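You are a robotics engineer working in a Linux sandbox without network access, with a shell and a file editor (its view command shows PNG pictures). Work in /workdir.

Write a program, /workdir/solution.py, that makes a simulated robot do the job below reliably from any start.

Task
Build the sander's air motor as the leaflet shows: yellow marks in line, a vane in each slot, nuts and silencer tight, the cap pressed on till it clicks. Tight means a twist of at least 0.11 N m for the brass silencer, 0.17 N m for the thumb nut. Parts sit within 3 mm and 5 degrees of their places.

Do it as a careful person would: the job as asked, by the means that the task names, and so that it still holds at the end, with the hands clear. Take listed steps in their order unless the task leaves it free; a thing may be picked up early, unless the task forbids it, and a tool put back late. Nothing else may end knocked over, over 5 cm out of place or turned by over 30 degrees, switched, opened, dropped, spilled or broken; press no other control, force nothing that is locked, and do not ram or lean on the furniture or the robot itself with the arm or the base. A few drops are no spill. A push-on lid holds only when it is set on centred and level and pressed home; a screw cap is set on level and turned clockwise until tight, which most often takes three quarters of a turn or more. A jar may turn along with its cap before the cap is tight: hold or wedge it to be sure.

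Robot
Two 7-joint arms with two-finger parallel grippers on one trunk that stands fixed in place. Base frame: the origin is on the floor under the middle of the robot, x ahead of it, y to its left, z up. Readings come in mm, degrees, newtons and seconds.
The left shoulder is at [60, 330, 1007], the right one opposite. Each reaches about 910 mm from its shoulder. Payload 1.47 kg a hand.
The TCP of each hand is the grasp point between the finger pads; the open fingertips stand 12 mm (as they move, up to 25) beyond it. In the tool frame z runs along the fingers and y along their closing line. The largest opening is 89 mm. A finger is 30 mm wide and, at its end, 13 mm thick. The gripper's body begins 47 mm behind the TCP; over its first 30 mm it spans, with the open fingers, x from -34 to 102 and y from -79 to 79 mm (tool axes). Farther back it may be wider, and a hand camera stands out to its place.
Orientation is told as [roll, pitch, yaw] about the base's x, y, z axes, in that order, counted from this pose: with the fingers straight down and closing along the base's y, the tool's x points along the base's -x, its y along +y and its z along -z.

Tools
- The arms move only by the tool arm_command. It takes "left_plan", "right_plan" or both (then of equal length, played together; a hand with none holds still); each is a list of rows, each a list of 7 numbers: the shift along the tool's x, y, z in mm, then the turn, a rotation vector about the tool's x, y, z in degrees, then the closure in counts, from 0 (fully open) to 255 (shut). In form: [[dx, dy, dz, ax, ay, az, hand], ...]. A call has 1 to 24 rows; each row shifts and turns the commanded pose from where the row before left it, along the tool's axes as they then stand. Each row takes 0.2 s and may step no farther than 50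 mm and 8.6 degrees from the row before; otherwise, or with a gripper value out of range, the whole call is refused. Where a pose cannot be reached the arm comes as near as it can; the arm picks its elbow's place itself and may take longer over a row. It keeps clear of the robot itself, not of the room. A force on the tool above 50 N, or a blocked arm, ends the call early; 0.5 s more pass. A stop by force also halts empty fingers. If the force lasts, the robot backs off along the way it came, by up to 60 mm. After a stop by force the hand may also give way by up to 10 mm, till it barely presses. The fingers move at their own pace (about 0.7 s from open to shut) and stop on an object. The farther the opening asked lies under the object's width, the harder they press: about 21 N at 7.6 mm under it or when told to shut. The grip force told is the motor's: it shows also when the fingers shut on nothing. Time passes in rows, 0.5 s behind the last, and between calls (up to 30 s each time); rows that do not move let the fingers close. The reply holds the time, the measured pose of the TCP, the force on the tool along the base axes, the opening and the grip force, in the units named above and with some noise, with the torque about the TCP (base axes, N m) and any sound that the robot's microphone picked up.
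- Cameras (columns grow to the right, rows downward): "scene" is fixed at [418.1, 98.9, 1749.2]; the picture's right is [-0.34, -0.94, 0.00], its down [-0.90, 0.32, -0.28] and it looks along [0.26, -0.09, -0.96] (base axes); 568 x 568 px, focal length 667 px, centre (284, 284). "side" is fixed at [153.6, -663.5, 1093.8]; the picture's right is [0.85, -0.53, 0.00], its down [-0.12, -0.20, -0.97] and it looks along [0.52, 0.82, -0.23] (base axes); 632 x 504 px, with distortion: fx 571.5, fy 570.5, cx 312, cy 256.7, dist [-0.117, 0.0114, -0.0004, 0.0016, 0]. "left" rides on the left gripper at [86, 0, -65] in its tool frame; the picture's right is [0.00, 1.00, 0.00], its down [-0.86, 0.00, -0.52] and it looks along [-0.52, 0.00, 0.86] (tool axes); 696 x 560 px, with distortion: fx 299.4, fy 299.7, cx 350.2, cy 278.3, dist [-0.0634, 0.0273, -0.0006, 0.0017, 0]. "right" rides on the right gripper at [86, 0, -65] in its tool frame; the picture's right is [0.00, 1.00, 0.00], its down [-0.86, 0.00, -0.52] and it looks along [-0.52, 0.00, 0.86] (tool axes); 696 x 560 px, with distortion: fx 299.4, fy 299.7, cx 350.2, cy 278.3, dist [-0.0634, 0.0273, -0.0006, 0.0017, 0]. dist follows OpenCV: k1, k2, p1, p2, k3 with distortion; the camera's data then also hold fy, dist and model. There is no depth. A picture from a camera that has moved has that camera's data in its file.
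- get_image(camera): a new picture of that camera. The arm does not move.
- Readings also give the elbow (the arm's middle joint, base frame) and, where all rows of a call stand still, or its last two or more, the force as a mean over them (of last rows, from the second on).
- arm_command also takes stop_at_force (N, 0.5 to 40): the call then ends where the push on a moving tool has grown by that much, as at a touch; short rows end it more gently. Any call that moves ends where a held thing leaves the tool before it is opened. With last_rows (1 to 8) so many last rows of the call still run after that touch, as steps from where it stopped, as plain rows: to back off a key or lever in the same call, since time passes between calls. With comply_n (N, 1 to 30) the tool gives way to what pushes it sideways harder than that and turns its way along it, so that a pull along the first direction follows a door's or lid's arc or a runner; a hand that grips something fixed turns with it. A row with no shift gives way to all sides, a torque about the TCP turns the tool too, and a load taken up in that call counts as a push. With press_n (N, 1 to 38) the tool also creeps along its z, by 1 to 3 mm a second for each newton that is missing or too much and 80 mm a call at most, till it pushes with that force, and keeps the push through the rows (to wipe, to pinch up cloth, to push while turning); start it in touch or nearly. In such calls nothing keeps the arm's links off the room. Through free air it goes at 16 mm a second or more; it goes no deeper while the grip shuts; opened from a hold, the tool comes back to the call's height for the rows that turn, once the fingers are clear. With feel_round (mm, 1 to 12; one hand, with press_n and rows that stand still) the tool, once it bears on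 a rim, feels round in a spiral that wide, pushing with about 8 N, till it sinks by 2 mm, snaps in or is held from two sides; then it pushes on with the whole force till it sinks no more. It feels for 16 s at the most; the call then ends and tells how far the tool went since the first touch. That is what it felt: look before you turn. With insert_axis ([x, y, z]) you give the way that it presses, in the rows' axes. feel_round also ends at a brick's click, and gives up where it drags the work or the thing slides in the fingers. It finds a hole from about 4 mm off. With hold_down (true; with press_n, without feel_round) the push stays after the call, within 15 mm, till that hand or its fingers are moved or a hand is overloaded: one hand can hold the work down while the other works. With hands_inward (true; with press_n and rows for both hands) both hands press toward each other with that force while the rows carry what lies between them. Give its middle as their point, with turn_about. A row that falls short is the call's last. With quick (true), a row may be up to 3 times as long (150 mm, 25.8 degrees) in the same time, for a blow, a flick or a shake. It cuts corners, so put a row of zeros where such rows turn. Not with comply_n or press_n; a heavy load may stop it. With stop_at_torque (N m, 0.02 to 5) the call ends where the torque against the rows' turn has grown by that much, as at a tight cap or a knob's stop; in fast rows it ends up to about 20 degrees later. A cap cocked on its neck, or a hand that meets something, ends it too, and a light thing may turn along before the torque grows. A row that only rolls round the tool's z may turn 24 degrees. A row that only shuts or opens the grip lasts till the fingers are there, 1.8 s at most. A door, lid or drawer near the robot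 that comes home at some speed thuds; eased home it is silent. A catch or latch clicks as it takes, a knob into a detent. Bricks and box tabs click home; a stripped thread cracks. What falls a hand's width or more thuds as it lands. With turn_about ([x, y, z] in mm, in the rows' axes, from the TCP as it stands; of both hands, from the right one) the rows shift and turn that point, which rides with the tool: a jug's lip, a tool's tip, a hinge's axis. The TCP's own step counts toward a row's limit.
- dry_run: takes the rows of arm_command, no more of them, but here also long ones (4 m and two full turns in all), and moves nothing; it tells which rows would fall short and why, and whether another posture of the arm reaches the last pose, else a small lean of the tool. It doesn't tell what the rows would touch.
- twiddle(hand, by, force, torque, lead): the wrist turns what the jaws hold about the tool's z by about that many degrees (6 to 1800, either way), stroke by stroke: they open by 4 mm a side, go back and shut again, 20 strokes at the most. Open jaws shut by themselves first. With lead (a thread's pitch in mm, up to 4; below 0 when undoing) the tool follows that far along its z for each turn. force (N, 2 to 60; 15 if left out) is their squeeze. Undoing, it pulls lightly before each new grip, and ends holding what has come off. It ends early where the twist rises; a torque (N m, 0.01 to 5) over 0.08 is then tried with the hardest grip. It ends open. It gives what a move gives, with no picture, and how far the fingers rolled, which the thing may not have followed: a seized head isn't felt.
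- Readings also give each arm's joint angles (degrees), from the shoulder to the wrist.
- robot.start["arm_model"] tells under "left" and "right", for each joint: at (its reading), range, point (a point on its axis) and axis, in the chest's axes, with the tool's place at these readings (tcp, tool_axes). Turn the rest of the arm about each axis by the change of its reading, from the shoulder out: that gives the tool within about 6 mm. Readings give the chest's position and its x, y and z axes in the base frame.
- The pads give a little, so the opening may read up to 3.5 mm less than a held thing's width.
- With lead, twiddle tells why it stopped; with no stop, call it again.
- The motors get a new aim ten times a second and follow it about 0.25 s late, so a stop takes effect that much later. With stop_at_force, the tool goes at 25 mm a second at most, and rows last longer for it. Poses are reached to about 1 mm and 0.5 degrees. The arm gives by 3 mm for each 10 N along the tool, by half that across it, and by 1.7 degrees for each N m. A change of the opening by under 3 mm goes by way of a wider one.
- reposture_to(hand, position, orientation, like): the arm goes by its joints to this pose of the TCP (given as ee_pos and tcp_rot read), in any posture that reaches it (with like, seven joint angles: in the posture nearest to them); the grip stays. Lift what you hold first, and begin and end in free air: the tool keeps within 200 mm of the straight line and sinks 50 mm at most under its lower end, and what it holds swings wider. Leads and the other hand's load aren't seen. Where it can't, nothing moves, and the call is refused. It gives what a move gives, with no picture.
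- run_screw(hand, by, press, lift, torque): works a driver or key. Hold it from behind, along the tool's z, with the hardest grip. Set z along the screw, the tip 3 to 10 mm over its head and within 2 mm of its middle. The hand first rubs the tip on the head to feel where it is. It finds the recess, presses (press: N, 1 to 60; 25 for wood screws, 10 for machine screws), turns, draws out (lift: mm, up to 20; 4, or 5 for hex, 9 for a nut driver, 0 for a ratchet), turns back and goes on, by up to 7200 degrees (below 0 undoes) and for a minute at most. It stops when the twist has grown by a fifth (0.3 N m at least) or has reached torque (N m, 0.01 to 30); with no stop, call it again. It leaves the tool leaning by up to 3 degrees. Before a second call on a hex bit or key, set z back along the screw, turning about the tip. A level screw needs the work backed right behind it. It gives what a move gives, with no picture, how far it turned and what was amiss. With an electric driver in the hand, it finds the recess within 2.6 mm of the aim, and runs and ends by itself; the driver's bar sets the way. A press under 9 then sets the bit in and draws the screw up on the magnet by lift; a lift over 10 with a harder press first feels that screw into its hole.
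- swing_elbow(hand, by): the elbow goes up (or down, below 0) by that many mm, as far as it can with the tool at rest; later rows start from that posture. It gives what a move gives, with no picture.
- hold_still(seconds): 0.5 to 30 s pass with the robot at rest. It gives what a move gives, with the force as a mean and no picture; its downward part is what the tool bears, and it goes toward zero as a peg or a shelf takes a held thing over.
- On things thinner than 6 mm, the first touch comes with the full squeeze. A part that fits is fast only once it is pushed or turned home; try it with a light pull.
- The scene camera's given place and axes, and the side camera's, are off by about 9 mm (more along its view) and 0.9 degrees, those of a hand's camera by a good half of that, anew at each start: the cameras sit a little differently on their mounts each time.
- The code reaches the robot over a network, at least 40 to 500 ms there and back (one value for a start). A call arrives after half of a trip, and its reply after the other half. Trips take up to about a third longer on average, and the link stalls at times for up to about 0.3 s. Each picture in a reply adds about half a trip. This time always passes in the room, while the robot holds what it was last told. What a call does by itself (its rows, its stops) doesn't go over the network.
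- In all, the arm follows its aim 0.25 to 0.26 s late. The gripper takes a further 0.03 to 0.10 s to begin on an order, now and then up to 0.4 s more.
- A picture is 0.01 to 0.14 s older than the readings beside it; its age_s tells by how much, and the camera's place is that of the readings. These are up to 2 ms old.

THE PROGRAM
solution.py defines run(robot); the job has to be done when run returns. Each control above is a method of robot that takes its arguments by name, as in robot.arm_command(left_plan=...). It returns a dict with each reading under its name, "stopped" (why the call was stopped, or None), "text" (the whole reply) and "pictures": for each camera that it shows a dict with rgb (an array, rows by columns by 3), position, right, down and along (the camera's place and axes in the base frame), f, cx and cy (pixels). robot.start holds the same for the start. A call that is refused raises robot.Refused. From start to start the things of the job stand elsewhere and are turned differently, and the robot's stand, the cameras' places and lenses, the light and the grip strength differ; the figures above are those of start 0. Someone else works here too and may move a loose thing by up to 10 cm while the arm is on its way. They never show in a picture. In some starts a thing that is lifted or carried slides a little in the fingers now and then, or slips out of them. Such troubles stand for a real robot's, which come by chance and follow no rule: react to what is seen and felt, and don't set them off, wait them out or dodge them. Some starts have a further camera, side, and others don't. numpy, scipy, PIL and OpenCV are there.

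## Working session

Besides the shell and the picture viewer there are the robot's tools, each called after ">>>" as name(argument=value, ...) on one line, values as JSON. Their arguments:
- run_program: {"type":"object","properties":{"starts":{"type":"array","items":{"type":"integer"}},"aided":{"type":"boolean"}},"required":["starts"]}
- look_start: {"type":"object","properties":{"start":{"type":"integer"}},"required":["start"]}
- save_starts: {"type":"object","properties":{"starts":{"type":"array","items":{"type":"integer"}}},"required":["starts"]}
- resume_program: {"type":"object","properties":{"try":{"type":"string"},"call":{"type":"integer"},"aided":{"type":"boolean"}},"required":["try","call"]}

Start 0 reads:
time: 0.0
left_ee_pos: [425.9, 180.8, 1017.7]
left_tcp_rot: [0.0, 0.0, 0.0]
left_contact_force: [-0.3, 0.1, 0.5]
left_wrist_torque: [0.01, 0.0, 0.02]
left_grip_width: 89.0
left_gripper_force: 0.2
left_joint angles: [38.9, -16.5, -14.8, 124.9, -4.4, 71.1, -153.9]
left_elbow: [43.9, 362.7, 1302.6]
right_ee_pos: [353.9, -167.9, 1100.1]
right_tcp_rot: [0.0, 0.0, 0.0]
right_contact_force: [0.0, 0.0, -0.4]
right_wrist_torque: [-0.01, -0.03, -0.01]
right_grip_width: 88.8
right_gripper_force: 0.1
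right_joint angles: [63.5, -30.9, -24.9, 120.5, -12.5, 88.1, -137.8]
right_elbow: [32.1, -435.6, 1285.3]
chest position: [-0.0, -0.0, 1007.0]
chest axes: [[1.0, 0.0, 0.0], [0.0, 1.0, 0.0], [0.0, 0.0, 1.0]]
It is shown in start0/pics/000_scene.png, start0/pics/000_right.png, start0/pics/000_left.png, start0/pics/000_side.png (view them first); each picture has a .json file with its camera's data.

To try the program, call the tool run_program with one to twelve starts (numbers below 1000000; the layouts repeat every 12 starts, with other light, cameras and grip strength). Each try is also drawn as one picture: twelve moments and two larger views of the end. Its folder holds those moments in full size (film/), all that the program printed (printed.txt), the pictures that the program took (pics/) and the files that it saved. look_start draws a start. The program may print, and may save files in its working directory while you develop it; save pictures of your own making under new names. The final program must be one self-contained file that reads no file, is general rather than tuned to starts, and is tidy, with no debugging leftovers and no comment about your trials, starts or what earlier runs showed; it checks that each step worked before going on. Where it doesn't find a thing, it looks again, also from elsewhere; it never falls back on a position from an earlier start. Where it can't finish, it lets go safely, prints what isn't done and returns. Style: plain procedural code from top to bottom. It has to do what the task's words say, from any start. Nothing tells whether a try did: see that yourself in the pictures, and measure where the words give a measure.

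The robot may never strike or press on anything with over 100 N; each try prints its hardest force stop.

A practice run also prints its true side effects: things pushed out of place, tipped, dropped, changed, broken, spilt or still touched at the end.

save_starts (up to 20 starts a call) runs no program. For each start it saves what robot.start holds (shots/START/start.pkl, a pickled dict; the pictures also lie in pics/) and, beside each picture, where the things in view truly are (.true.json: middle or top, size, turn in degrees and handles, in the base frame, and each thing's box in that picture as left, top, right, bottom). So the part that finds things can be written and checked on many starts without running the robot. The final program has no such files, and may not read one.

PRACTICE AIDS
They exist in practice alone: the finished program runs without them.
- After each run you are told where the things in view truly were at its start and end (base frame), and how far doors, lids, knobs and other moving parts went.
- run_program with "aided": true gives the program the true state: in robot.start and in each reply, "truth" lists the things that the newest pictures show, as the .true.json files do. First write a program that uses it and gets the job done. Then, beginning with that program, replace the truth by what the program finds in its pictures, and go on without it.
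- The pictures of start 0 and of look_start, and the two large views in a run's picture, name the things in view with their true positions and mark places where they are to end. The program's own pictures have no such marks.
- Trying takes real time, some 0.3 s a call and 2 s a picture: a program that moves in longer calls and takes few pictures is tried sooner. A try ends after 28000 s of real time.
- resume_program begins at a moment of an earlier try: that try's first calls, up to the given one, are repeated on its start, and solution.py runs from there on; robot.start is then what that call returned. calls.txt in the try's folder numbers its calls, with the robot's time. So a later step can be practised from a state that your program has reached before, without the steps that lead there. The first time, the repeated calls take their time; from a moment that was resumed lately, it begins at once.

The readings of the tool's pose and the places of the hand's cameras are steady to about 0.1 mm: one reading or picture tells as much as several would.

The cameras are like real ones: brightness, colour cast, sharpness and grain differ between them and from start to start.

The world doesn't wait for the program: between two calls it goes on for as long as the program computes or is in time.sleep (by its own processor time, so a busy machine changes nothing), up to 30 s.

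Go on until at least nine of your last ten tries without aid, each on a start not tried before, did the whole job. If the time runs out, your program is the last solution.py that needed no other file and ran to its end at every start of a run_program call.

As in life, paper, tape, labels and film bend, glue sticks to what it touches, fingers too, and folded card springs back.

```bash
cd /workdir && ls -laR . | head -50 && nproc && free -g && python3 -c "import cv2, numpy, scipy, sys; print(cv2.__version__, numpy.__version__, scipy.__version__, sys.version)"; for f in start0/pics/*.json; do echo $f; cat $f; echo; done
```

```text
.:
total 16
drwxr-xr-x  4 agent agent 4096 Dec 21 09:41 .
drwxr-xr-x 22 root  root  4096 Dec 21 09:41 ..
drwxr-xr-x  2 agent agent 4096 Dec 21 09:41 pics
drwxr-xr-x  3 agent agent 4096 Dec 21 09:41 start0

./pics:
total 8
drwxr-xr-x 2 agent agent 4096 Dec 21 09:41 .
drwxr-xr-x 4 agent agent 4096 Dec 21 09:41 ..

./start0:
total 12
drwxr-xr-x 3 agent agent 4096 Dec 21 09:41 .
drwxr-xr-x 4 agent agent 4096 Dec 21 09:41 ..
drwxr-xr-x 2 agent agent 4096 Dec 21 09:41 pics

./start0/pics:
total 1660
drwxr-xr-x 2 agent agent   4096 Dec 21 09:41 .
drwxr-xr-x 3 agent agent   4096 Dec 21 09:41 ..
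-rw-r--r-- 1 agent agent    274 Jan  1  1970 000_left.json
-rw-r--r-- 1 agent agent 424449 Jan  1  1970 000_left.png
-rw-r--r-- 1 agent agent    273 Jan  1  1970 000_right.json
-rw-r--r-- 1 agent agent 426713 Jan  1  1970 000_right.png
-rw-r--r-- 1 agent agent    196 Jan  1  1970 000_scene.json
-rw-r--r-- 1 agent agent 436686 Jan  1  1970 000_scene.png
-rw-r--r-- 1 agent agent    275 Jan  1  1970 000_side.json
-rw-r--r-- 1 agent agent 378114 Jan  1  1970 000_side.png
2
               total        used        free      shared  buff/cache   available
Mem:               3           0           3           0           0           3
Swap:              0           0           0
4.12.0 2.3.5 1.16.1 3.13.15 (main, Aug  5 2026, 12:25:43) [GCC 15.3.0]
start0/pics/000_left.json
{"position": [339.2, 180.9, 1082.3], "right": [-0.0007, 1.0, -0.0008], "down": [0.8568, 0.0011, 0.5157], "along": [0.5157, -0.0004, -0.8568], "f": 299.4, "cx": 350.2, "cy": 278.3, "fy": 299.7, "dist": [-0.0634, 0.0273, -0.0006, 0.0017, 0], "model": "radial", "age_s": 0.025}
start0/pics/000_right.json
{"position": [267.7, -167.5, 1165.3], "right": [-0.0005, 1.0, -0.0008], "down": [0.8566, 0.0009, 0.516], "along": [0.516, -0.0004, -0.8566], "f": 299.4, "cx": 350.2, "cy": 278.3, "fy": 299.7, "dist": [-0.0634, 0.0273, -0.0006, 0.0017, 0], "model": "radial", "age_s": 0.013}
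start0/pics/000_scene.json
{"position": [418.1, 98.9, 1749.2], "right": [-0.3378, -0.9412, 0.0], "down": [-0.9038, 0.3244, -0.2792], "along": [0.2628, -0.0943, -0.9602], "f": 667.3, "cx": 284.0, "cy": 284.0, "age_s": 0.033}
start0/pics/000_side.json
{"position": [153.6, -663.5, 1093.8], "right": [0.8482, -0.5298, 0.0], "down": [-0.1236, -0.1979, -0.9724], "along": [0.5151, 0.8247, -0.2334], "f": 571.5, "cx": 312.0, "cy": 256.7, "fy": 570.5, "dist": [-0.117, 0.0114, -0.0004, 0.0016, 0], "model": "radial", "age_s": 0.033}
```

View /workdir/start0/pics/000_scene.png

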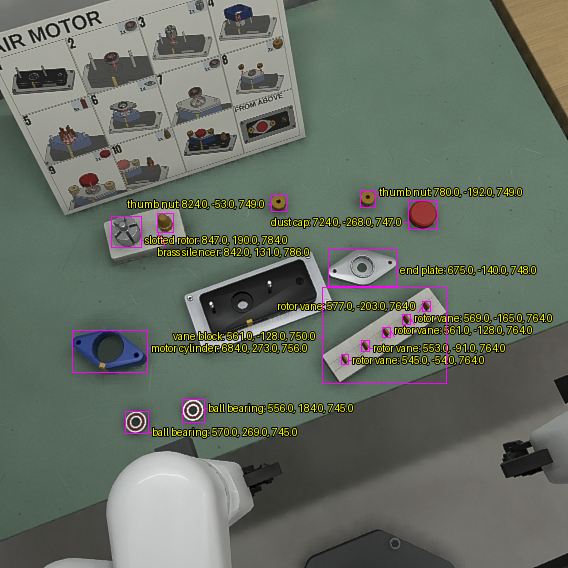

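View /workdir/start0/pics/000_right.png

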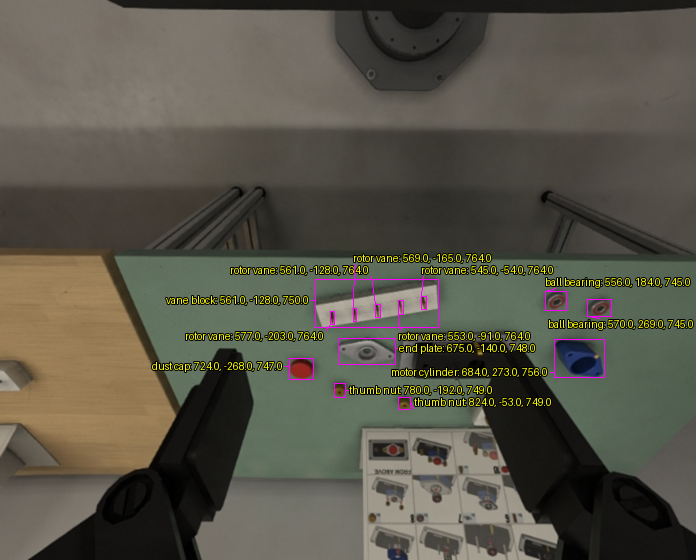

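View /workdir/start0/pics/000_left.png

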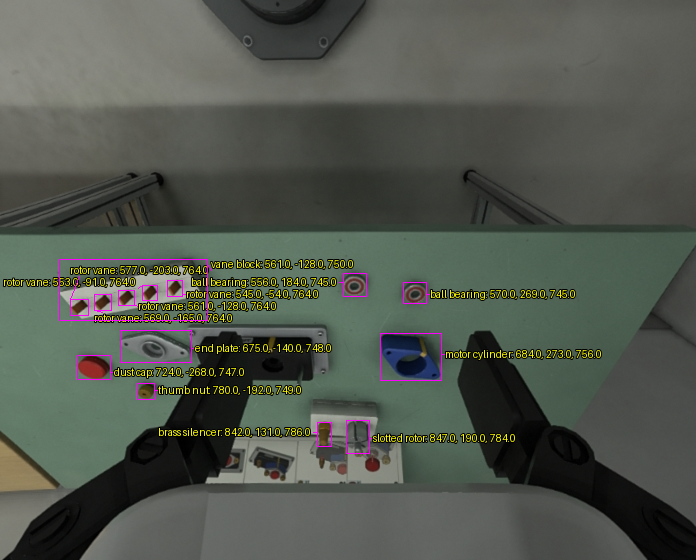

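View /workdir/start0/pics/000_side.png

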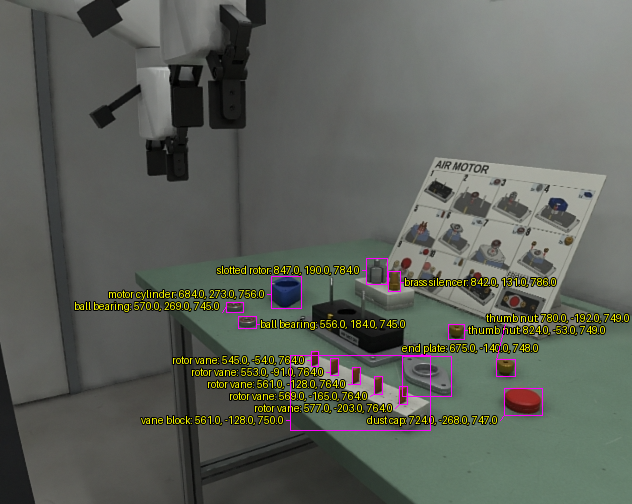

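>>> save_starts(starts=[0,1,2,3,4,5,6,7,8,9,10,11])

```text
shots/0: start.pkl, pics/000_scene.true.json, pics/000_right.true.json, pics/000_left.true.json, pics/000_side.true.json
shots/1: start.pkl, pics/000_scene.true.json, pics/000_right.true.json, pics/000_left.true.json, pics/000_side.true.json
shots/2: start.pkl, pics/000_scene.true.json, pics/000_right.true.json, pics/000_left.true.json, pics/000_side.true.json
shots/3: start.pkl, pics/000_scene.true.json, pics/000_right.true.json, pics/000_left.true.json, pics/000_side.true.json
shots/4: start.pkl, pics/000_scene.true.json, pics/000_right.true.json, pics/000_left.true.json, pics/000_side.true.json
shots/5: start.pkl, pics/000_scene.true.json, pics/000_right.true.json, pics/000_left.true.json, pics/000_side.true.json
shots/6: start.pkl, pics/000_scene.true.json, pics/000_right.true.json, pics/000_left.true.json, pics/000_side.true.json
shots/7: start.pkl, pics/000_scene.true.json, pics/000_right.true.json, pics/000_left.true.json, pics/000_side.true.json
shots/8: start.pkl, pics/000_scene.true.json, pics/000_right.true.json, pics/000_left.true.json, pics/000_side.true.json
shots/9: start.pkl, pics/000_scene.true.json, pics/000_right.true.json, pics/000_left.true.json, pics/000_side.true.json
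shots/10: start.pkl, pics/000_scene.true.json, pics/000_right.true.json, pics/000_left.true.json, pics/000_side.true.json
shots/11: start.pkl, pics/000_scene.true.json, pics/000_right.true.json, pics/000_left.true.json, pics/000_side.true.json
```

```bash
cd /workdir && ls -R shots/0 && cat shots/0/pics/000_scene.true.json && python3 -c "
import pickle
d=pickle.load(open('shots/0/start.pkl','rb'))
for k,v in d.items():
    if k=='pictures':
        for c,p in v.items(): print(c,{a:(b if a!='rgb' else b.shape) for a,b in p.items()})
    else: print(k,':',v)
"
```

```text
shots/0:
pics
start.pkl

shots/0/pics:
000_left.json
000_left.png
000_left.true.json
000_right.json
000_right.png
000_right.true.json
000_scene.json
000_scene.png
000_scene.true.json
000_side.json
000_side.png
000_side.true.json
{"time_s": 0.0, "things": [{"name": "ball bearing", "centre": [556.0, 184.0, 745.0], "size": [32.0, 32.0, 10.0], "yaw": -111.0, "tilt": 0, "foot_top_z": [740.0, 750.0], "box": [182, 399, 204, 422]}, {"name": "ball bearing", "centre": [570.0, 269.0, 745.0], "size": [32.0, 32.0, 10.0], "yaw": -127.0, "tilt": 0, "foot_top_z": [740.0, 750.0], "box": [125, 411, 148, 433]}, {"name": "slotted rotor", "centre": [847.0, 190.0, 784.0], "size": [40.0, 40.0, 68.0], "yaw": -95.0, "tilt": 0, "foot_top_z": [750.0, 818.0], "box": [111, 216, 141, 247]}, {"name": "motor cylinder", "centre": [684.0, 273.0, 756.0], "size": [110.0, 59.0, 32.0], "yaw": -123.0, "tilt": 0, "foot_top_z": [740.0, 772.0], "box": [72, 330, 147, 372]}, {"name": "rotor vane", "centre": [545.0, -54.0, 764.0], "size": [12.0, 4.0, 31.0], "yaw": 12.0, "tilt": 0, "foot_top_z": [748.0, 779.0], "box": [341, 354, 348, 364]}, {"name": "rotor vane", "centre": [553.0, -91.0, 764.0], "size": [12.0, 4.0, 31.0], "yaw": 12.0, "tilt": 0, "foot_top_z":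 [748.0, 779.0], "box": [361, 340, 369, 351]}, {"name": "rotor vane", "centre": [561.0, -128.0, 764.0], "size": [12.0, 4.0, 31.0], "yaw": 12.0, "tilt": 0, "foot_top_z": [748.0, 779.0], "box": [382, 327, 390, 337]}, {"name": "rotor vane", "centre": [569.0, -165.0, 764.0], "size": [12.0, 4.0, 31.0], "yaw": 12.0, "tilt": 0, "foot_top_z": [748.0, 779.0], "box": [402, 314, 410, 324]}, {"name": "rotor vane", "centre": [577.0, -203.0, 764.0], "size": [12.0, 4.0, 31.0], "yaw": 12.0, "tilt": 0, "foot_top_z": [748.0, 779.0], "box": [422, 301, 430, 311]}, {"name": "end plate", "centre": [675.0, -140.0, 748.0], "size": [110.0, 59.0, 15.0], "yaw": -101.0, "tilt": 0, "foot_top_z": [740.0, 755.0], "box": [328, 249, 396, 286]}, {"name": "thumb nut", "centre": [824.0, -53.0, 749.0], "size": [25.0, 25.0, 18.0], "yaw": -101.0, "tilt": 0, "foot_top_z": [740.0, 758.0], "box": [271, 195, 286, 211]}, {"name": "thumb nut", "centre": [780.0, -192.0, 749.0], "size": [25.0, 25.0, 18.0], "yaw": -123.0, "tilt": 0, "foot_top_z": [740.0, 758.0], "box": [360, 190, 375, 207]}, {"name": "dust cap", "centre": [724.0, -268.0, 747.0], "size": [45.0, 45.0, 14.0], "yaw": -59.0, "tilt": 0, "foot_top_z": [740.0, 754.0], "box": [408, 200, 437, 229]}, {"name": "brass silencer", "centre": [842.0, 131.0, 786.0], "size": [24.0, 24.0, 42.0], "yaw": -95.0, "tilt": 0, "foot_top_z": [765.0, 807.0], "box": [157, 213, 173, 232]}, {"name": "vane block", "centre": [561.0, -128.0, 750.0], "size": [200.0, 48.0, 20.0], "yaw": -78.0, "tilt": 0, "foot_top_z": [740.0, 760.0], "box": [322, 287, 446, 383]}]}stopped : None
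text : time: 0.0
left_ee_pos: [425.9, 180.8, 1017.7]
left_tcp_rot: [0.0, 0.0, 0.0]
left_contact_force: [-0.3, 0.1, 0.5]
left_wrist_torque: [0.01, 0.0, 0.02]
left_grip_width: 89.0
left_gripper_force: 0.2
left_joint angles: [38.9, -16.5, -14.8, 124.9, -4.4, 71.1, -153.9]
left_elbow: [43.9, 362.7, 1302.6]
right_ee_pos: [353.9, -167.9, 1100.1]
right_tcp_rot: [0.0, 0.0, 0.0]
right_contact_force: [0.0, 0.0, -0.4]
right_wrist_torque: [-0.01, -0.03, -0.01]
right_grip_width: 88.8
right_gripper_force: 0.1
right_joint angles: [63.5, -30.9, -24.9, 120.5, -12.5, 88.1, -137.8]
right_elbow: [32.1, -435.6, 1285.3]
chest position: [-0.0, -0.0, 1007.0]
chest axes: [[1.0, 0.0, 0.0], [0.0, 1.0, 0.0], [0.0, 0.0, 1.0]]
time : 0.0
left_ee_pos : [425.9, 180.8, 1017.7]
left_tcp_rot : [0.0, 0.0, 0.0]
left_contact_force : [-0.3, 0.1, 0.5]
left_wrist_torque : [0.01, 0.0, 0.02]
left_grip_width : 89.0
left_gripper_force : 0.2
left_joint angles : [38.9, -16.5, -14.8, 124.9, -4.4, 71.1, -153.9]
left_elbow : [43.9, 362.7, 1302.6]
right_ee_pos : [353.9, -167.9, 1100.1]
right_tcp_rot : [0.0, 0.0, 0.0]
right_contact_force : [0.0, 0.0, -0.4]
right_wrist_torque : [-0.01, -0.03, -0.01]
right_grip_width : 88.8
right_gripper_force : 0.1
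right_joint angles : [63.5, -30.9, -24.9, 120.5, -12.5, 88.1, -137.8]
right_elbow : [32.1, -435.6, 1285.3]
chest position : [-0.0, -0.0, 1007.0]
chest axes : [[1.0, 0.0, 0.0], [0.0, 1.0, 0.0], [0.0, 0.0, 1.0]]
scene {'position': array([ 418.1,   98.9, 1749.2]), 'right': array([-0.3378, -0.9412,  0.    ]), 'down': array([-0.9038,  0.3244, -0.2792]), 'along': array([ 0.2628, -0.0943, -0.9602]), 'f': 667.3, 'cx': 284.0, 'cy': 284.0, 'age_s': 0.033, 'rgb': (568, 568, 3)}
right {'position': array([ 267.7, -167.5, 1165.3]), 'right': array([-5.e-04,  1.e+00, -8.e-04]), 'down': array([0.8566, 0.0009, 0.516 ]), 'along': array([ 5.160e-01, -4.000e-04, -8.566e-01]), 'f': 299.4, 'cx': 350.2, 'cy': 278.3, 'fy': 299.7, 'dist': array([-0.0634,  0.0273, -0.0006,  0.0017,  0.    ]), 'model': 'radial', 'age_s': 0.013, 'rgb': (560, 696, 3)}
left {'position': array([ 339.2,  180.9, 1082.3]), 'right': array([-7.e-04,  1.e+00, -8.e-04]), 'down': array([0.8568, 0.0011, 0.5157]), 'along': array([ 5.157e-01, -4.000e-04, -8.568e-01]), 'f': 299.4, 'cx': 350.2, 'cy': 278.3, 'fy': 299.7, 'dist': array([-0.0634,  0.0273, -0.0006,  0.0017,  0.    ]), 'model': 'radial', 'age_s': 0.025, 'rgb': (560, 696, 3)}
side {'position': array([ 153.6, -663.5, 1093.8]), 'right': array([ 0.8482, -0.5298,  0.    ]), 'down': array([-0.1236, -0.1979, -0.9724]), 'along': array([ 0.5151,  0.8247, -0.2334]), 'f': 571.5, 'cx': 312.0, 'cy': 256.7, 'fy': 570.5, 'dist': array([-0.117 ,  0.0114, -0.0004,  0.0016,  0.    ]), 'model': 'radial', 'age_s': 0.033, 'rgb': (504, 632, 3)}
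arm_model : {'left': {'at': [38.87, -16.5, -14.84, 124.92, -4.41, 71.12, -153.94], 'range': [[-175.0, 175.0], [-116.0, 118.0], [-175.0, 175.0], [-3.0, 181.0], [-175.0, 175.0], [-95.0, 178.0], [-175.0, 175.0]], 'point': [[60.0, 330.0, 0.0], [60.0, 330.0, 0.0], [-4.8, 382.2, 280.9], [41.5, 362.2, 295.3], [357.7, 214.2, 257.6], [357.7, 214.2, 257.6], [426.0, 180.8, 160.6]], 'axis': [[0.0, 0.0, -1.0], [0.6276, 0.7785, 0.0], [0.2212, -0.1783, -0.9588], [0.4156, 0.9067, -0.0727], [-0.85, 0.4156, 0.3237], [0.4392, 0.8984, 0.0], [0.0, 0.0, 1.0]], 'slides': [False, False, False, False, False, False, False], 'tcp': [426.0, 180.8, 10.8], 'tool_axes': [[-1.0, -0.0001, 0.0], [-0.0001, 1.0, 0.0], [0.0, 0.0, -1.0]]}, 'right': {'at': [63.52, -30.95, -24.92, 120.52, -12.54, 88.07, -137.77], 'range': [[-175.0, 175.0], [-116.0, 118.0], [-175.0, 175.0], [-3.0, 181.0], [-175.0, 175.0], [-95.0, 178.0], [-175.0, 175.0]], 'point': [[60.0, -330.0, 0.0], [60.0, -330.0, 0.0], [-7.2, -464.9, 251.3], [30.8, -438.2, 275.8], [297.5, -218.9, 339.8], [297.5, -218.9, 339.8], [353.8, -167.8, 242.8]], 'axis': [[0.0, 0.0, 1.0], [-0.8951, 0.4458, 0.0], [-0.2293, -0.4603, 0.8576], [-0.6507, 0.7278, 0.2167], [0.7401, 0.6717, -0.0337], [-0.6721, 0.7405, -0.0003], [0.0002, -0.0002, -1.0]], 'slides': [False, False, False, False, False, False, False], 'tcp': [353.8, -167.8, 93.0], 'tool_axes': [[-1.0, 0.0, -0.0002], [0.0, 1.0, -0.0002], [0.0002, -0.0002, -1.0]]}}
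```

```bash
cd /workdir && mkdir -p dev view && cat > dev/mont.py <<'EOF'
import pickle, numpy as np, cv2, json
ims=[]
for s in range(12):
    d=pickle.load(open(f'shots/{s}/start.pkl','rb'))
    im=d['pictures']['scene']['rgb']
    print(s, im.shape, d['pictures']['scene']['position'], d['pictures']['scene']['f'], list(d['pictures']), d['left_ee_pos'], d['right_ee_pos'], d['chest position'], d['pictures']['left']['rgb'].shape, d['pictures']['left']['f'])
    im=cv2.resize(im,(600,600),interpolation=cv2.INTER_CUBIC)[...,::-1].copy()
    cv2.putText(im,str(s),(10,590),0,1,(0,255,255),2)
    ims.append(im)
for k in range(2):
    cv2.imwrite(f'view/m{k}.png',np.vstack([np.hstack(ims[6*k+3*r:6*k+3*r+3]) for r in range(2)]))
EOF
python3 dev/mont.py
```

```text
0 (568, 568, 3) [ 418.1   98.9 1749.2] 667.3 ['scene', 'right', 'left', 'side'] [425.9, 180.8, 1017.7] [353.9, -167.9, 1100.1] [-0.0, -0.0, 1007.0] (560, 696, 3) 299.4
1 (568, 568, 3) [ 431.    -2.5 1802.8] 584.2 ['scene', 'right', 'left', 'side'] [375.8, 110.7, 1065.7] [421.2, -191.3, 1023.5] [0.0, -0.0, 1007.0] (560, 696, 3) 299.4
2 (568, 568, 3) [ 584.4 -215.3 1961.6] 722.6 ['scene', 'right', 'left', 'side'] [437.6, 151.0, 1028.7] [344.3, -612.0, 1108.8] [-0.2, 0.0, 1007.0] (560, 696, 3) 299.4
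3 (568, 568, 3) [ 410.9  -81.4 1758. ] 521.8 ['scene', 'right', 'left', 'side'] [418.9, 196.6, 1085.1] [405.1, -223.8, 1035.3] [0.1, -0.1, 1007.3] (560, 696, 3) 299.4
4 (568, 568, 3) [ 406.5   21.7 1781.2] 568.0 ['scene', 'right', 'left', 'side'] [426.3, 180.5, 1050.5] [411.5, -211.8, 1037.4] [0.1, 0.1, 1007.1] (560, 696, 3) 299.4
5 (568, 568, 3) [ 527.8 -178.4 1781. ] 610.7 ['scene', 'right', 'left', 'side'] [374.0, 116.1, 1071.4] [418.7, -197.5, 1042.0] [-0.1, -0.0, 1007.0] (560, 696, 3) 299.4
6 (568, 568, 3) [ 404.6  104.7 1778.5] 651.3 ['scene', 'right', 'left', 'side'] [376.9, 106.5, 1090.9] [446.6, -214.3, 1091.6] [-0.1, -0.0, 1007.1] (560, 696, 3) 299.4
7 (568, 568, 3) [ 459.9 -219.8 1700.7] 644.8 ['scene', 'right', 'left', 'side'] [430.0, 171.2, 1051.6] [435.2, -157.8, 1029.4] [-0.1, 0.0, 1006.9] (560, 696, 3) 299.4
8 (568, 568, 3) [ 342.   107.8 1794.5] 641.9 ['scene', 'right', 'left', 'side'] [360.1, 154.0, 1103.5] [401.7, -229.8, 1091.4] [0.1, -0.0, 1006.9] (560, 696, 3) 299.4
9 (568, 568, 3) [ 424.1  -53.2 1765. ] 644.6 ['scene', 'right', 'left', 'side'] [421.6, 190.8, 1032.7] [364.3, -142.9, 1122.9] [-0.1, -0.1, 1007.0] (560, 696, 3) 299.4
10 (568, 568, 3) [ 412.7  176.2 1913.2] 735.5 ['scene', 'right', 'left', 'side'] [360.8, 594.7, 1096.1] [369.9, -128.7, 1107.3] [0.1, 0.0, 1007.3] (560, 696, 3) 299.4
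11 (568, 568, 3) [ 507.6  -77.2 1749. ] 586.9 ['scene', 'right', 'left', 'side'] [426.1, 180.5, 1072.0] [421.1, -192.0, 1032.4] [-0.0, -0.2, 1007.1] (560, 696, 3) 299.4
```

View /workdir/view/m0.png

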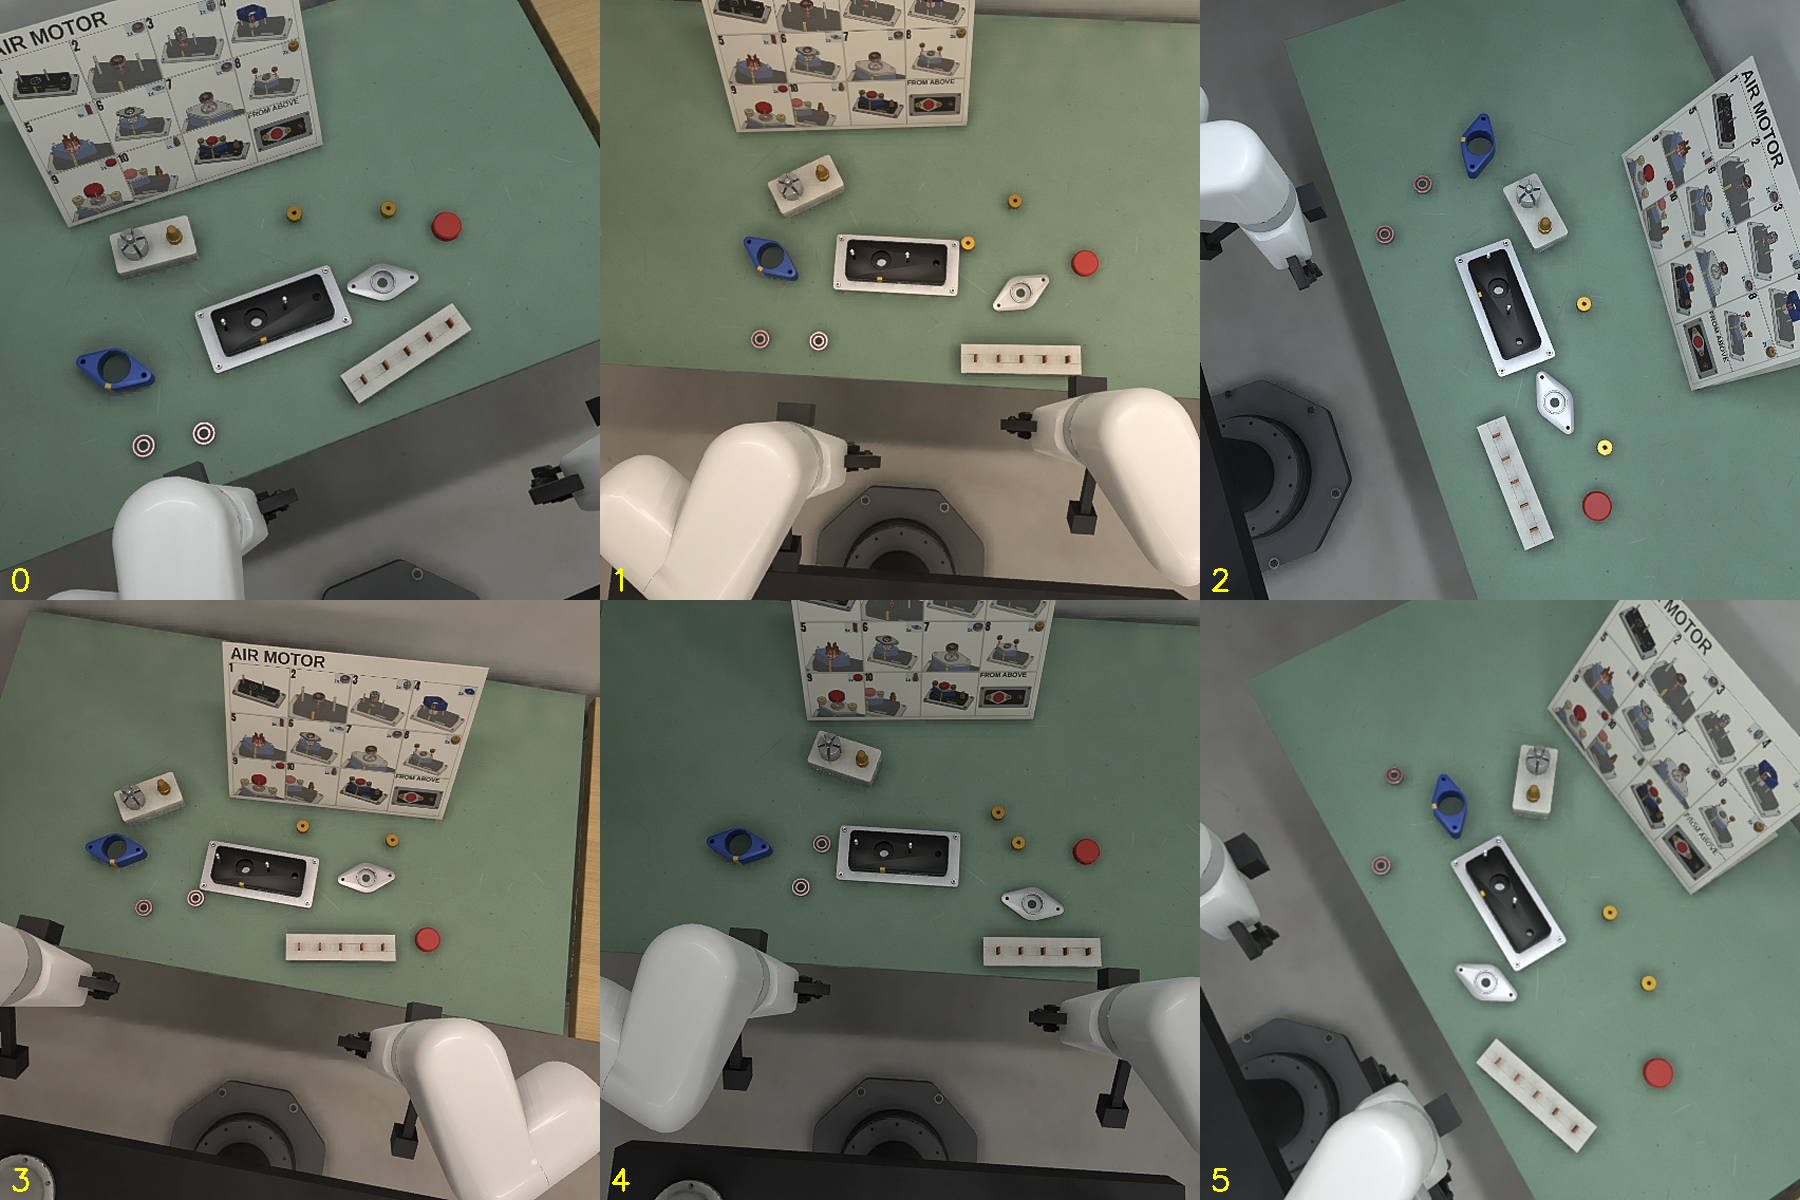

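View /workdir/view/m1.png

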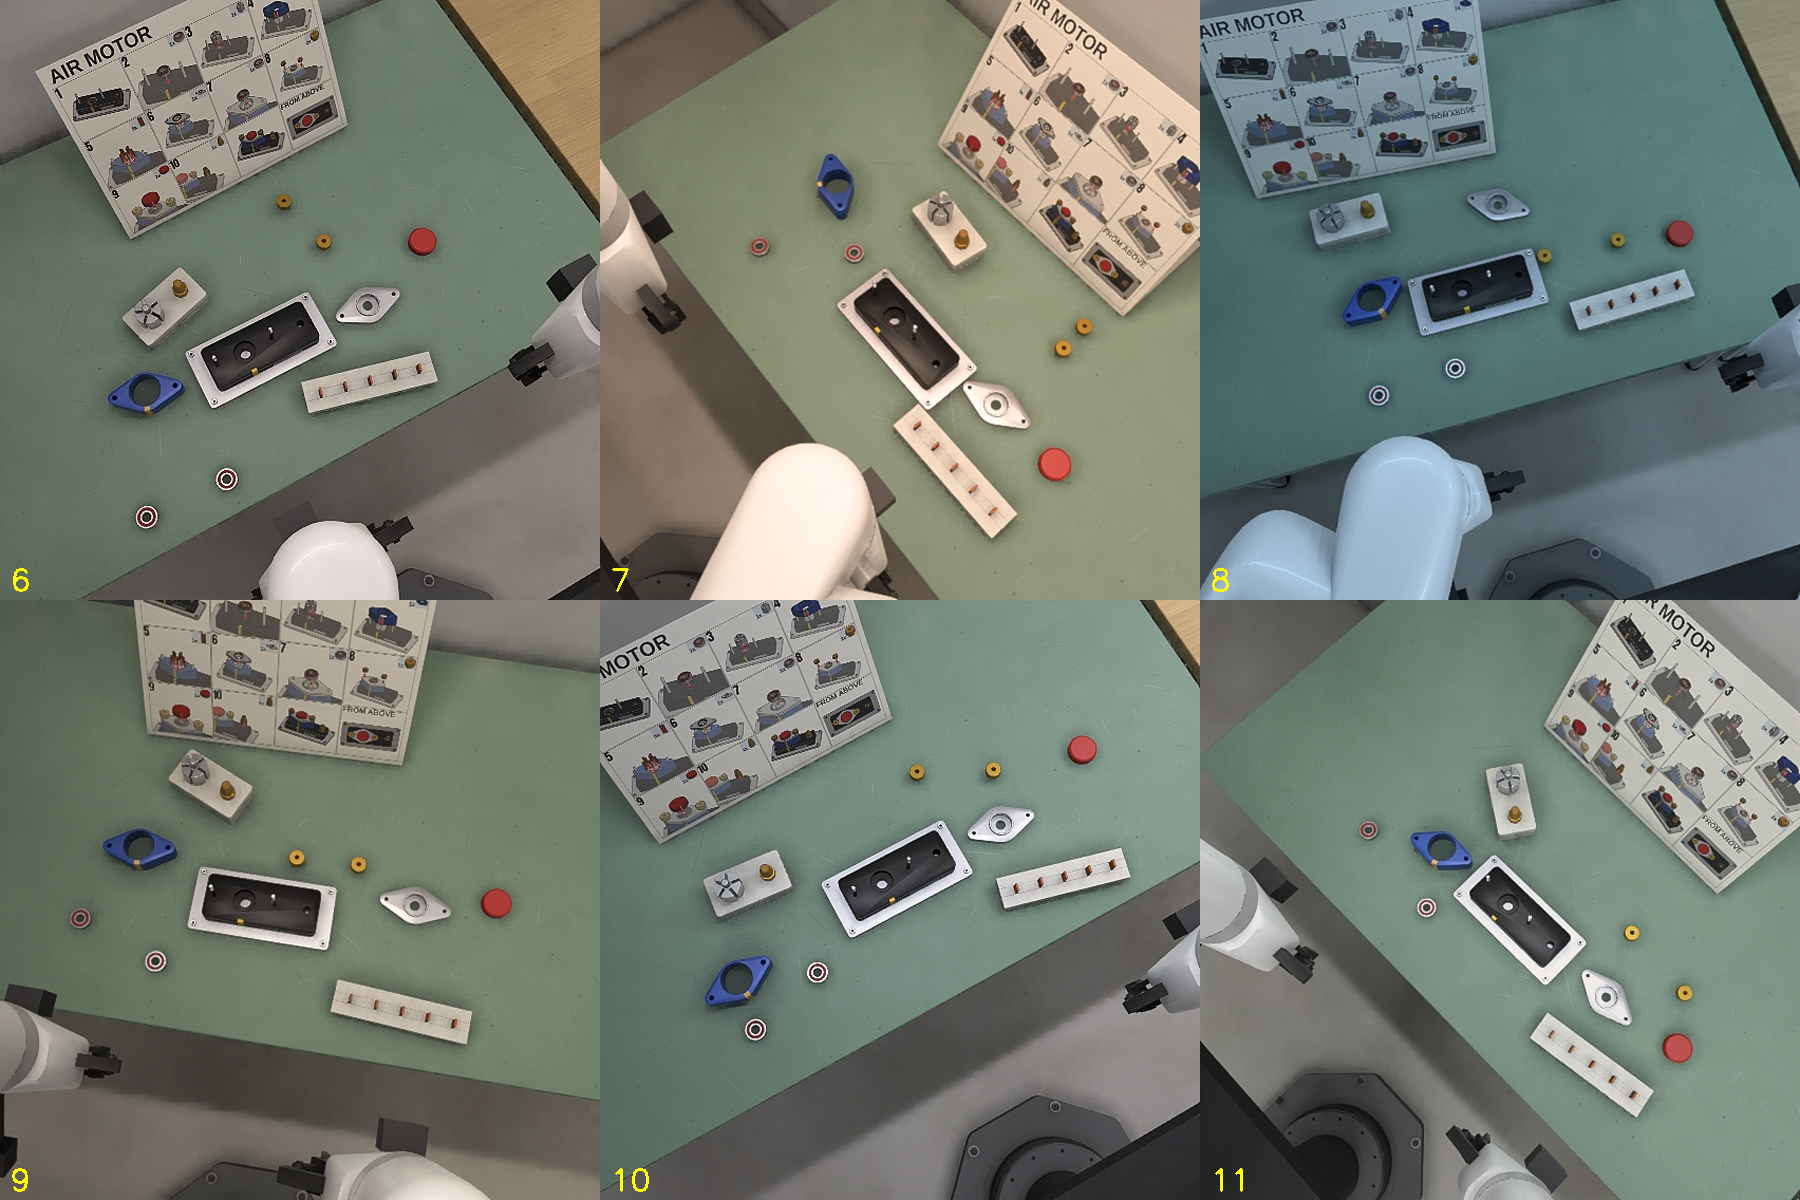

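```bash
cd /workdir && python3 -c "
import json,glob
for s in range(12):
    T={}
    for f in sorted(glob.glob(f'shots/{s}/pics/*.true.json')):
        for t in json.load(open(f))['things']:
            T[(t['name'],tuple(t['centre']))]=t
    print('--',s)
    print('; '.join(f\"{k[0].split()[-1]} {[int(v) for v in k[1]]} {int(t['yaw'])}\" for k,t in sorted(T.items()) if k[0]!='rotor vane'))
"
```

```text
-- 0
bearing [556, 184, 745] -111; bearing [570, 269, 745] -127; silencer [842, 131, 786] -95; cap [724, -268, 747] -59; plate [675, -140, 748] -101; cylinder [684, 273, 756] -123; rotor [847, 190, 784] -95; nut [780, -192, 749] -123; nut [824, -53, 749] -101; block [561, -128, 750] -78
-- 1
bearing [537, 259, 745] -116; bearing [539, 158, 745] -111; silencer [828, 171, 786] -60; cap [701, -293, 747] -73; plate [643, -183, 748] -57; cylinder [677, 251, 756] -123; rotor [798, 223, 784] -60; nut [724, -88, 749] -92; nut [805, -168, 749] -62; block [527, -184, 750] -88
-- 2
bearing [536, 222, 745] -104; bearing [625, 284, 745] -77; silencer [788, 130, 786] -84; cap [702, -315, 747] -82; plate [700, -142, 748] -84; cylinder [738, 313, 756] -123; block [785, 164, 756] -84; rotor [782, 190, 784] -84; nut [746, -236, 749] -69; nut [803, -11, 749] -67
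-- 3
bearing [578, 236, 745] -97; bearing [612, 144, 745] -84; silencer [807, 243, 786] -58; cap [610, -297, 747] -94; plate [708, -167, 748] -75; cylinder [676, 310, 756] -83; rotor [776, 294, 784] -58; nut [786, -31, 749] -109; nut [788, -205, 749] -82; block [566, -140, 750] -80
-- 4
bearing [613, 201, 745] -82; bearing [693, 171, 745] -106; silencer [843, 109, 786] -105; cap [710, -299, 747] -107; plate [609, -205, 748] -98; cylinder [677, 313, 756] -92; rotor [859, 167, 784] -105; nut [716, -176, 749] -61; nut [769, -138, 749] -88; block [525, -221, 750] -87
-- 5
bearing [529, 196, 745] -103; bearing [627, 330, 745] -53; silencer [808, 164, 786] -129; cap [740, -322, 747] -86; plate [581, -64, 748] -57; cylinder [680, 226, 756] -107; rotor [845, 211, 784] -129; nut [804, -198, 749] -56; nut [814, -70, 749] -85; block [560, -251, 750] -71
-- 6
bearing [529, 166, 745] -87; bearing [535, 289, 745] -53; silencer [814, 104, 786] -73; cap [719, -280, 747] -73; plate [665, -147, 748] -94; cylinder [696, 217, 756] -106; rotor [797, 161, 784] -73; nut [791, -136, 749] -63; nut [885, -112, 749] -92; block [556, -86, 750] -104
-- 7
bearing [599, 299, 745] -96; bearing [708, 193, 745] -81; silencer [840, 89, 786] -97; cap [718, -245, 747] -97; plate [713, -130, 748] -74; cylinder [758, 304, 756] -118; rotor [847, 149, 784] -97; nut [846, -133, 749] -80; nut [895, -128, 749] -85; block [604, -160, 750] -89
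-- 8
bearing [556, 227, 745] -70; bearing [565, 102, 745] -98; silencer [854, 175, 786] -89; cap [688, -323, 747] -103; plate [822, -40, 748] -120; cylinder [706, 202, 756] -67; rotor [853, 235, 784] -89; nut [702, -216, 749] -71; nut [707, -89, 749] -75; block [596, -203, 750] -89
-- 9
bearing [573, 177, 745] -91; bearing [619, 304, 745] -119; silencer [846, 117, 786] -114; cap [745, -318, 747] -59; plate [722, -195, 748] -93; cylinder [739, 236, 756] -83; rotor [871, 172, 784] -114; nut [766, -5, 749] -94; nut [770, -100, 749] -65; block [557, -193, 750] -94
-- 10
bearing [578, 327, 745] -100; bearing [609, 208, 745] -99; silencer [773, 204, 786] -95; cap [725, -329, 747] -83; plate [679, -150, 748] -99; cylinder [651, 315, 756] -83; rotor [779, 264, 784] -95; nut [761, -184, 749] -88; nut [816, -76, 749] -121; block [557, -188, 750] -104
-- 11
bearing [585, 155, 745] -72; bearing [609, 322, 745] -74; silencer [794, 157, 786] -124; cap [708, -289, 747] -113; plate [687, -155, 748] -95; cylinder [670, 205, 756] -68; rotor [828, 207, 784] -124; nut [779, -239, 749] -54; nut [791, -114, 749] -122; block [593, -207, 750] -82
```

>>> look_start(start=3)

```text
time: 0.0
left_ee_pos: [418.9, 196.6, 1085.1]
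left_tcp_rot: [0.0, 0.0, -0.1]
left_contact_force: [-0.9, -0.2, 0.3]
left_wrist_torque: [-0.01, 0.0, 0.0]
left_grip_width: 88.7
left_gripper_force: 0.1
left_joint angles: [37.9, -19.2, -14.5, 116.2, -4.8, 82.4, -155.2]
left_elbow: [30.3, 372.5, 1299.3]
right_ee_pos: [405.1, -223.8, 1035.3]
right_tcp_rot: [0.0, 0.0, -0.1]
right_contact_force: [0.0, -0.3, 0.0]
right_wrist_torque: [-0.03, -0.04, -0.02]
right_grip_width: 88.8
right_gripper_force: 0.1
right_joint angles: [77.8, -37.0, -46.4, 126.7, -26.2, 81.7, -138.0]
right_elbow: [64.9, -480.3, 1262.1]
chest position: [0.1, -0.1, 1007.3]
chest axes: [[1.0, -0.0004, 0.0], [0.0004, 1.0, 0.0], [0.0, 0.0, 1.0]]
pictures: runs/002_start3/pics/000_scene.png, runs/002_start3/pics/000_right.png, runs/002_start3/pics/000_left.png, runs/002_start3/pics/000_side.png
```

View /workdir/runs/002_start3/pics/000_side.png

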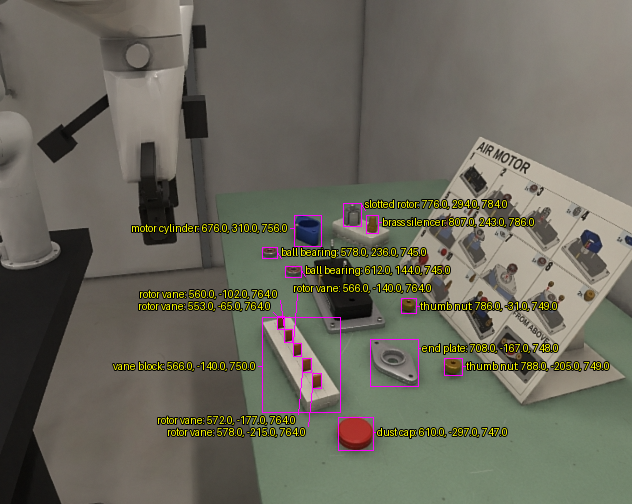

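```bash
cd /workdir && cat > dev/lib0.py <<'EOF'
import numpy as np, cv2, pickle, time
from scipy.spatial.transform import Rotation as Rot

DOWN = np.diag([-1.0, 1.0, -1.0])
S = {}

def rot(roll=0, pitch=0, yaw=0):
    return Rot.from_euler('xyz', [roll, pitch, yaw], degrees=True).as_matrix() @ DOWN

def pose(hand):
    r = S['r']
    return np.array(r[hand + '_ee_pos'], float), rot(*r[hand + '_tcp_rot'])

def call(name, **kw):
    r = getattr(S['robot'], name)(**kw)
    if 'left_ee_pos' in r:
        S['r'] = r
    return r

def rows_to(p0, R0, p1, R1, grip, step=45, turn=8):
    rv = Rot.from_matrix(R0.T @ R1).as_rotvec(degrees=True)
    n = max(1, int(np.ceil(max(np.linalg.norm(p1 - p0) / step, np.linalg.norm(rv) / turn))))
    rows = []
    R = R0
    for i in range(n):
        rows.append([*map(float, R.T @ (p1 - p0) / n), *map(float, rv / n), int(grip)])
        R = R @ Rot.from_rotvec(rv / n, degrees=True).as_matrix()
    return rows

def go(hand, p, R, grip=None, step=45, turn=8, **kw):
    if grip is not None:
        S[hand] = grip
    p0, R0 = pose(hand)
    rows = rows_to(p0, R0, np.array(p, float), R, S[hand], step, turn)
    for i in range(0, len(rows), 24):
        r = call('arm_command', **{hand + '_plan': rows[i:i + 24]}, **kw)
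        if r['stopped']:
            print('stopped', r['stopped'])
            break
    p1, R1 = pose(hand)
    print(hand, 'to', np.round(p, 1), 'err', np.round(p1 - p, 1), np.round(Rot.from_matrix(R1 @ R.T).as_rotvec(degrees=True), 2), 't', r['time'], 'J', r[hand + '_joint angles'])
    return r

def snap(hand, name=None):
    r = call('get_image', camera=hand)
    if name:
        pickle.dump(r, open(name + '.pkl', 'wb'))
    return r['pictures'][hand]

def init(robot):
    S.update(robot=robot, r=robot.start, left=0, right=0)
EOF
cat dev/lib0.py > solution.py; cat >> solution.py <<'EOF'

def run(robot):
    init(robot)
    import os
    print(os.getcwd())
    r = go('left', [600, 180, 1017], rot(0, 0, 0))
    print(r['text']); print(r.keys(), r['pictures'].keys())
    r = call('get_image', camera='left')
    print(r['text']); print(r.keys())
    pickle.dump(r, open('a0.pkl', 'wb'))
    go('left', [780, 190, 1000], rot(0, -25, 0))
    snap('left', 'a1')
    go('left', [880, 260, 960], rot(0, -25, 0))
    snap('left', 'a2')
    go('left', [880, 120, 960], rot(0, -25, 0))
    snap('left', 'a3')
    go('left', [840, 120, 880], rot(0, -25, 0))
    snap('left', 'a4')
    go('left', [840, 260, 880], rot(0, -25, 0))
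    snap('left', 'a5')
    go('left', [690, 30, 900], rot(0, 0, 0))
    snap('left', 'a6')
    go('left', [690, 60, 850], rot(0, 0, 0))
    snap('left', 'a7')
    go('left', [690, 60, 850], rot(0, 20, 0))
    snap('left', 'a8')
    go('left', [684, 273, 850], rot(0, 0, 0))
    snap('left', 'a9')
    go('left', [600, 273, 950], rot(0, 0, 0))
EOF
```

```text
(no output)
```

>>> run_program(starts=[0], aided=true)

```text
start 0: the program ran to its end; ended at 19 s after 21 calls; force stops 0; side effects: none; picture: runs/003_start0/film.png
truly, at the start (base frame, mm): ball bearing middle [556.0, 184.0, 745.0], turned -111.0 degrees; ball bearing middle [570.0, 269.0, 745.0], turned -127.0 degrees; slotted rotor middle [847.0, 190.0, 784.0], turned -95.0 degrees; motor cylinder middle [684.0, 273.0, 756.0], turned -123.0 degrees; rotor vane middle [545.0, -54.0, 764.0], turned 12.0 degrees; rotor vane middle [553.0, -91.0, 764.0], turned 12.0 degrees; rotor vane middle [561.0, -128.0, 764.0], turned 12.0 degrees; rotor vane middle [569.0, -165.0, 764.0], turned 12.0 degrees; rotor vane middle [577.0, -203.0, 764.0], turned 12.0 degrees; end plate middle [675.0, -140.0, 748.0], turned -101.0 degrees; thumb nut middle [824.0, -53.0, 749.0], turned -101.0 degrees; thumb nut middle [780.0, -192.0, 749.0], turned -123.0 degrees; dust cap middle [724.0, -268.0, 747.0], turned -59.0 degrees; brass silencer middle [842.0, 131.0, 786.0], turned -95.0 degrees; vane block middle [561.0, -128.0, 750.0], turned -78.0 degrees
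truly, at the end (base frame, mm): ball bearing middle [556.0, 184.0, 745.0], turned -111.0 degrees; ball bearing middle [570.0, 269.0, 745.0], turned -127.0 degrees; slotted rotor middle [847.0, 190.0, 784.0], turned -95.0 degrees; motor cylinder middle [684.0, 273.0, 756.0], turned -123.0 degrees; rotor vane middle [545.0, -54.0, 764.0], turned 12.0 degrees; rotor vane middle [553.0, -91.0, 764.0], turned 12.0 degrees; rotor vane middle [561.0, -128.0, 764.0], turned 12.0 degrees; rotor vane middle [569.0, -165.0, 764.0], turned 12.0 degrees; rotor vane middle [577.0, -203.0, 764.0], turned 12.0 degrees; end plate middle [675.0, -140.0, 748.0], turned -101.0 degrees; thumb nut middle [824.0, -53.0, 749.0], turned -101.0 degrees; thumb nut middle [780.0, -192.0, 749.0], turned -123.0 degrees; dust cap middle [724.0, -268.0, 747.0], turned -59.0 degrees; brass silencer middle [842.0, 131.0, 786.0], turned -95.0 degrees; rotor block middle [845.0, 164.0, 756.0], turned -95.0 degrees; vane block middle [561.0, -128.0, 750.0], turned -78.0 degrees
[32.0, 17.1, -19.7, 87.9, 5.9, 76.1, -168.3]
time: 1.5
left_ee_pos: [598.4, 179.8, 1017.7]
left_tcp_rot: [0.0, 0.1, 0.0]
left_contact_force: [-0.2, 0.1, -1.1]
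left_wrist_torque: [-0.03, 0.02, 0.03]
left_grip_width: 89.0
left_gripper_force: 0.1
left_joint angles: [32.0, 17.1, -19.7, 87.9, 5.9, 76.1, -168.3]
left_elbow: [182.7, 272.9, 1273.9]
right_ee_pos: [353.8, -167.9, 1100.2]
right_tcp_rot: [0.0, 0.0, 0.0]
right_contact_force: [0.2, -0.2, -0.1]
right_wrist_torque: [0.03, -0.02, 0.01]
right_grip_width: 88.8
right_gripper_force: 0.1
right_joint angles: [63.5, -31.0, -24.9, 120.5, -12.6, 88.1, -137.8]
right_elbow: [32.1, -435.6, 1285.3]
left joints allow a turn about the tool's z of: [10.0, -360.0]
chest position: [-0.1, -0.0, 1007.0]
chest axes: [[1.0, -0.0001, 0.0001], [0.0001, 1.0, 0.0], [-0.0001, 0.0, 1.0]]
dict_keys(['stopped', 'text', 'time', 'left_ee_pos', 'left_tcp_rot', 'left_contact_force', 'left_wrist_torque', 'left_grip_width', 'left_gripper_force', 'left_joint angles', 'left_elbow', 'right_ee_pos', 'right_tcp_rot', 'right_contact_force', 'right_wrist_torque', 'right_grip_width', 'right_gripper_force', 'right_joint angles', 'right_elbow', "left joints allow a turn about the tool's z of", 'chest position', 'chest axes', 'truth', 'pictures']) dict_keys([])
taken
dict_keys(['stopped', 'text', 'taken', 'truth', 'pictures'])
left to [ 780  190 1000] err [ 0.4  2.2 -1.2] [0.18 0.1  0.08] t 3.3 J [25.4, 36.7, -19.7, 71.3, 8.6, 49.2, -172.4]
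left to [880 260 960] err [-21.4 -16.7   8.4] [ 0.09 -0.1  -0.06] t 4.8 J [9.6, 68.0, -14.7, 20.2, 11.4, 67.4, -175.1]
left to [880 120 960] err [-22.1 113.4   7. ] [ 0.  -0.2  0. ] t 5.7 J [10.6, 67.2, -14.7, 21.9, 11.1, 66.5, -174.3]
left to [840 120 880] err [1.1 0.2 1.5] [-0.36 -0.1   0.03] t 7.9 J [22.4, 65.5, -15.8, 39.6, 8.6, 51.7, -165.0]
left to [840 260 880] err [-3.4 -2.4  0.3] [ 0.27  0.2  -0.17] t 10.3 J [10.3, 52.6, -7.5, 62.0, 4.3, 41.0, -175.9]
left to [690  30 900] err [1.7 1.5 0.3] [ 0.2 -0.3  0.2] t 12.4 J [25.5, 55.5, -0.2, 44.4, -0.1, 79.9, -154.4]
left to [690  60 850] err [ 0.7 -1.   0. ] [-0.4  0.3  0.1] t 13.5 J [22.9, 52.1, 0.4, 58.6, 0.1, 69.4, -156.8]
left to [690  60 850] err [ 0.2 -0.8 -0.2] [ -0.12 -12.1   -0.18] t 14.7 J [21.8, 71.1, 1.9, 23.3, 1.3, 92.9, -157.7]
left to [684 273 850] err [-1.  -1.  -0.5] [-0.2  0.2  0.1] t 17.4 J [3.0, 37.0, 2.9, 84.6, -1.8, 58.6, -173.6]
left to [600 273 950] err [ 0.9 -0.5  1.2] [ 0.1 -0.1  0.1] t 19.4 J [2.2, 14.7, 4.4, 101.1, -1.4, 64.1, -172.8]
```

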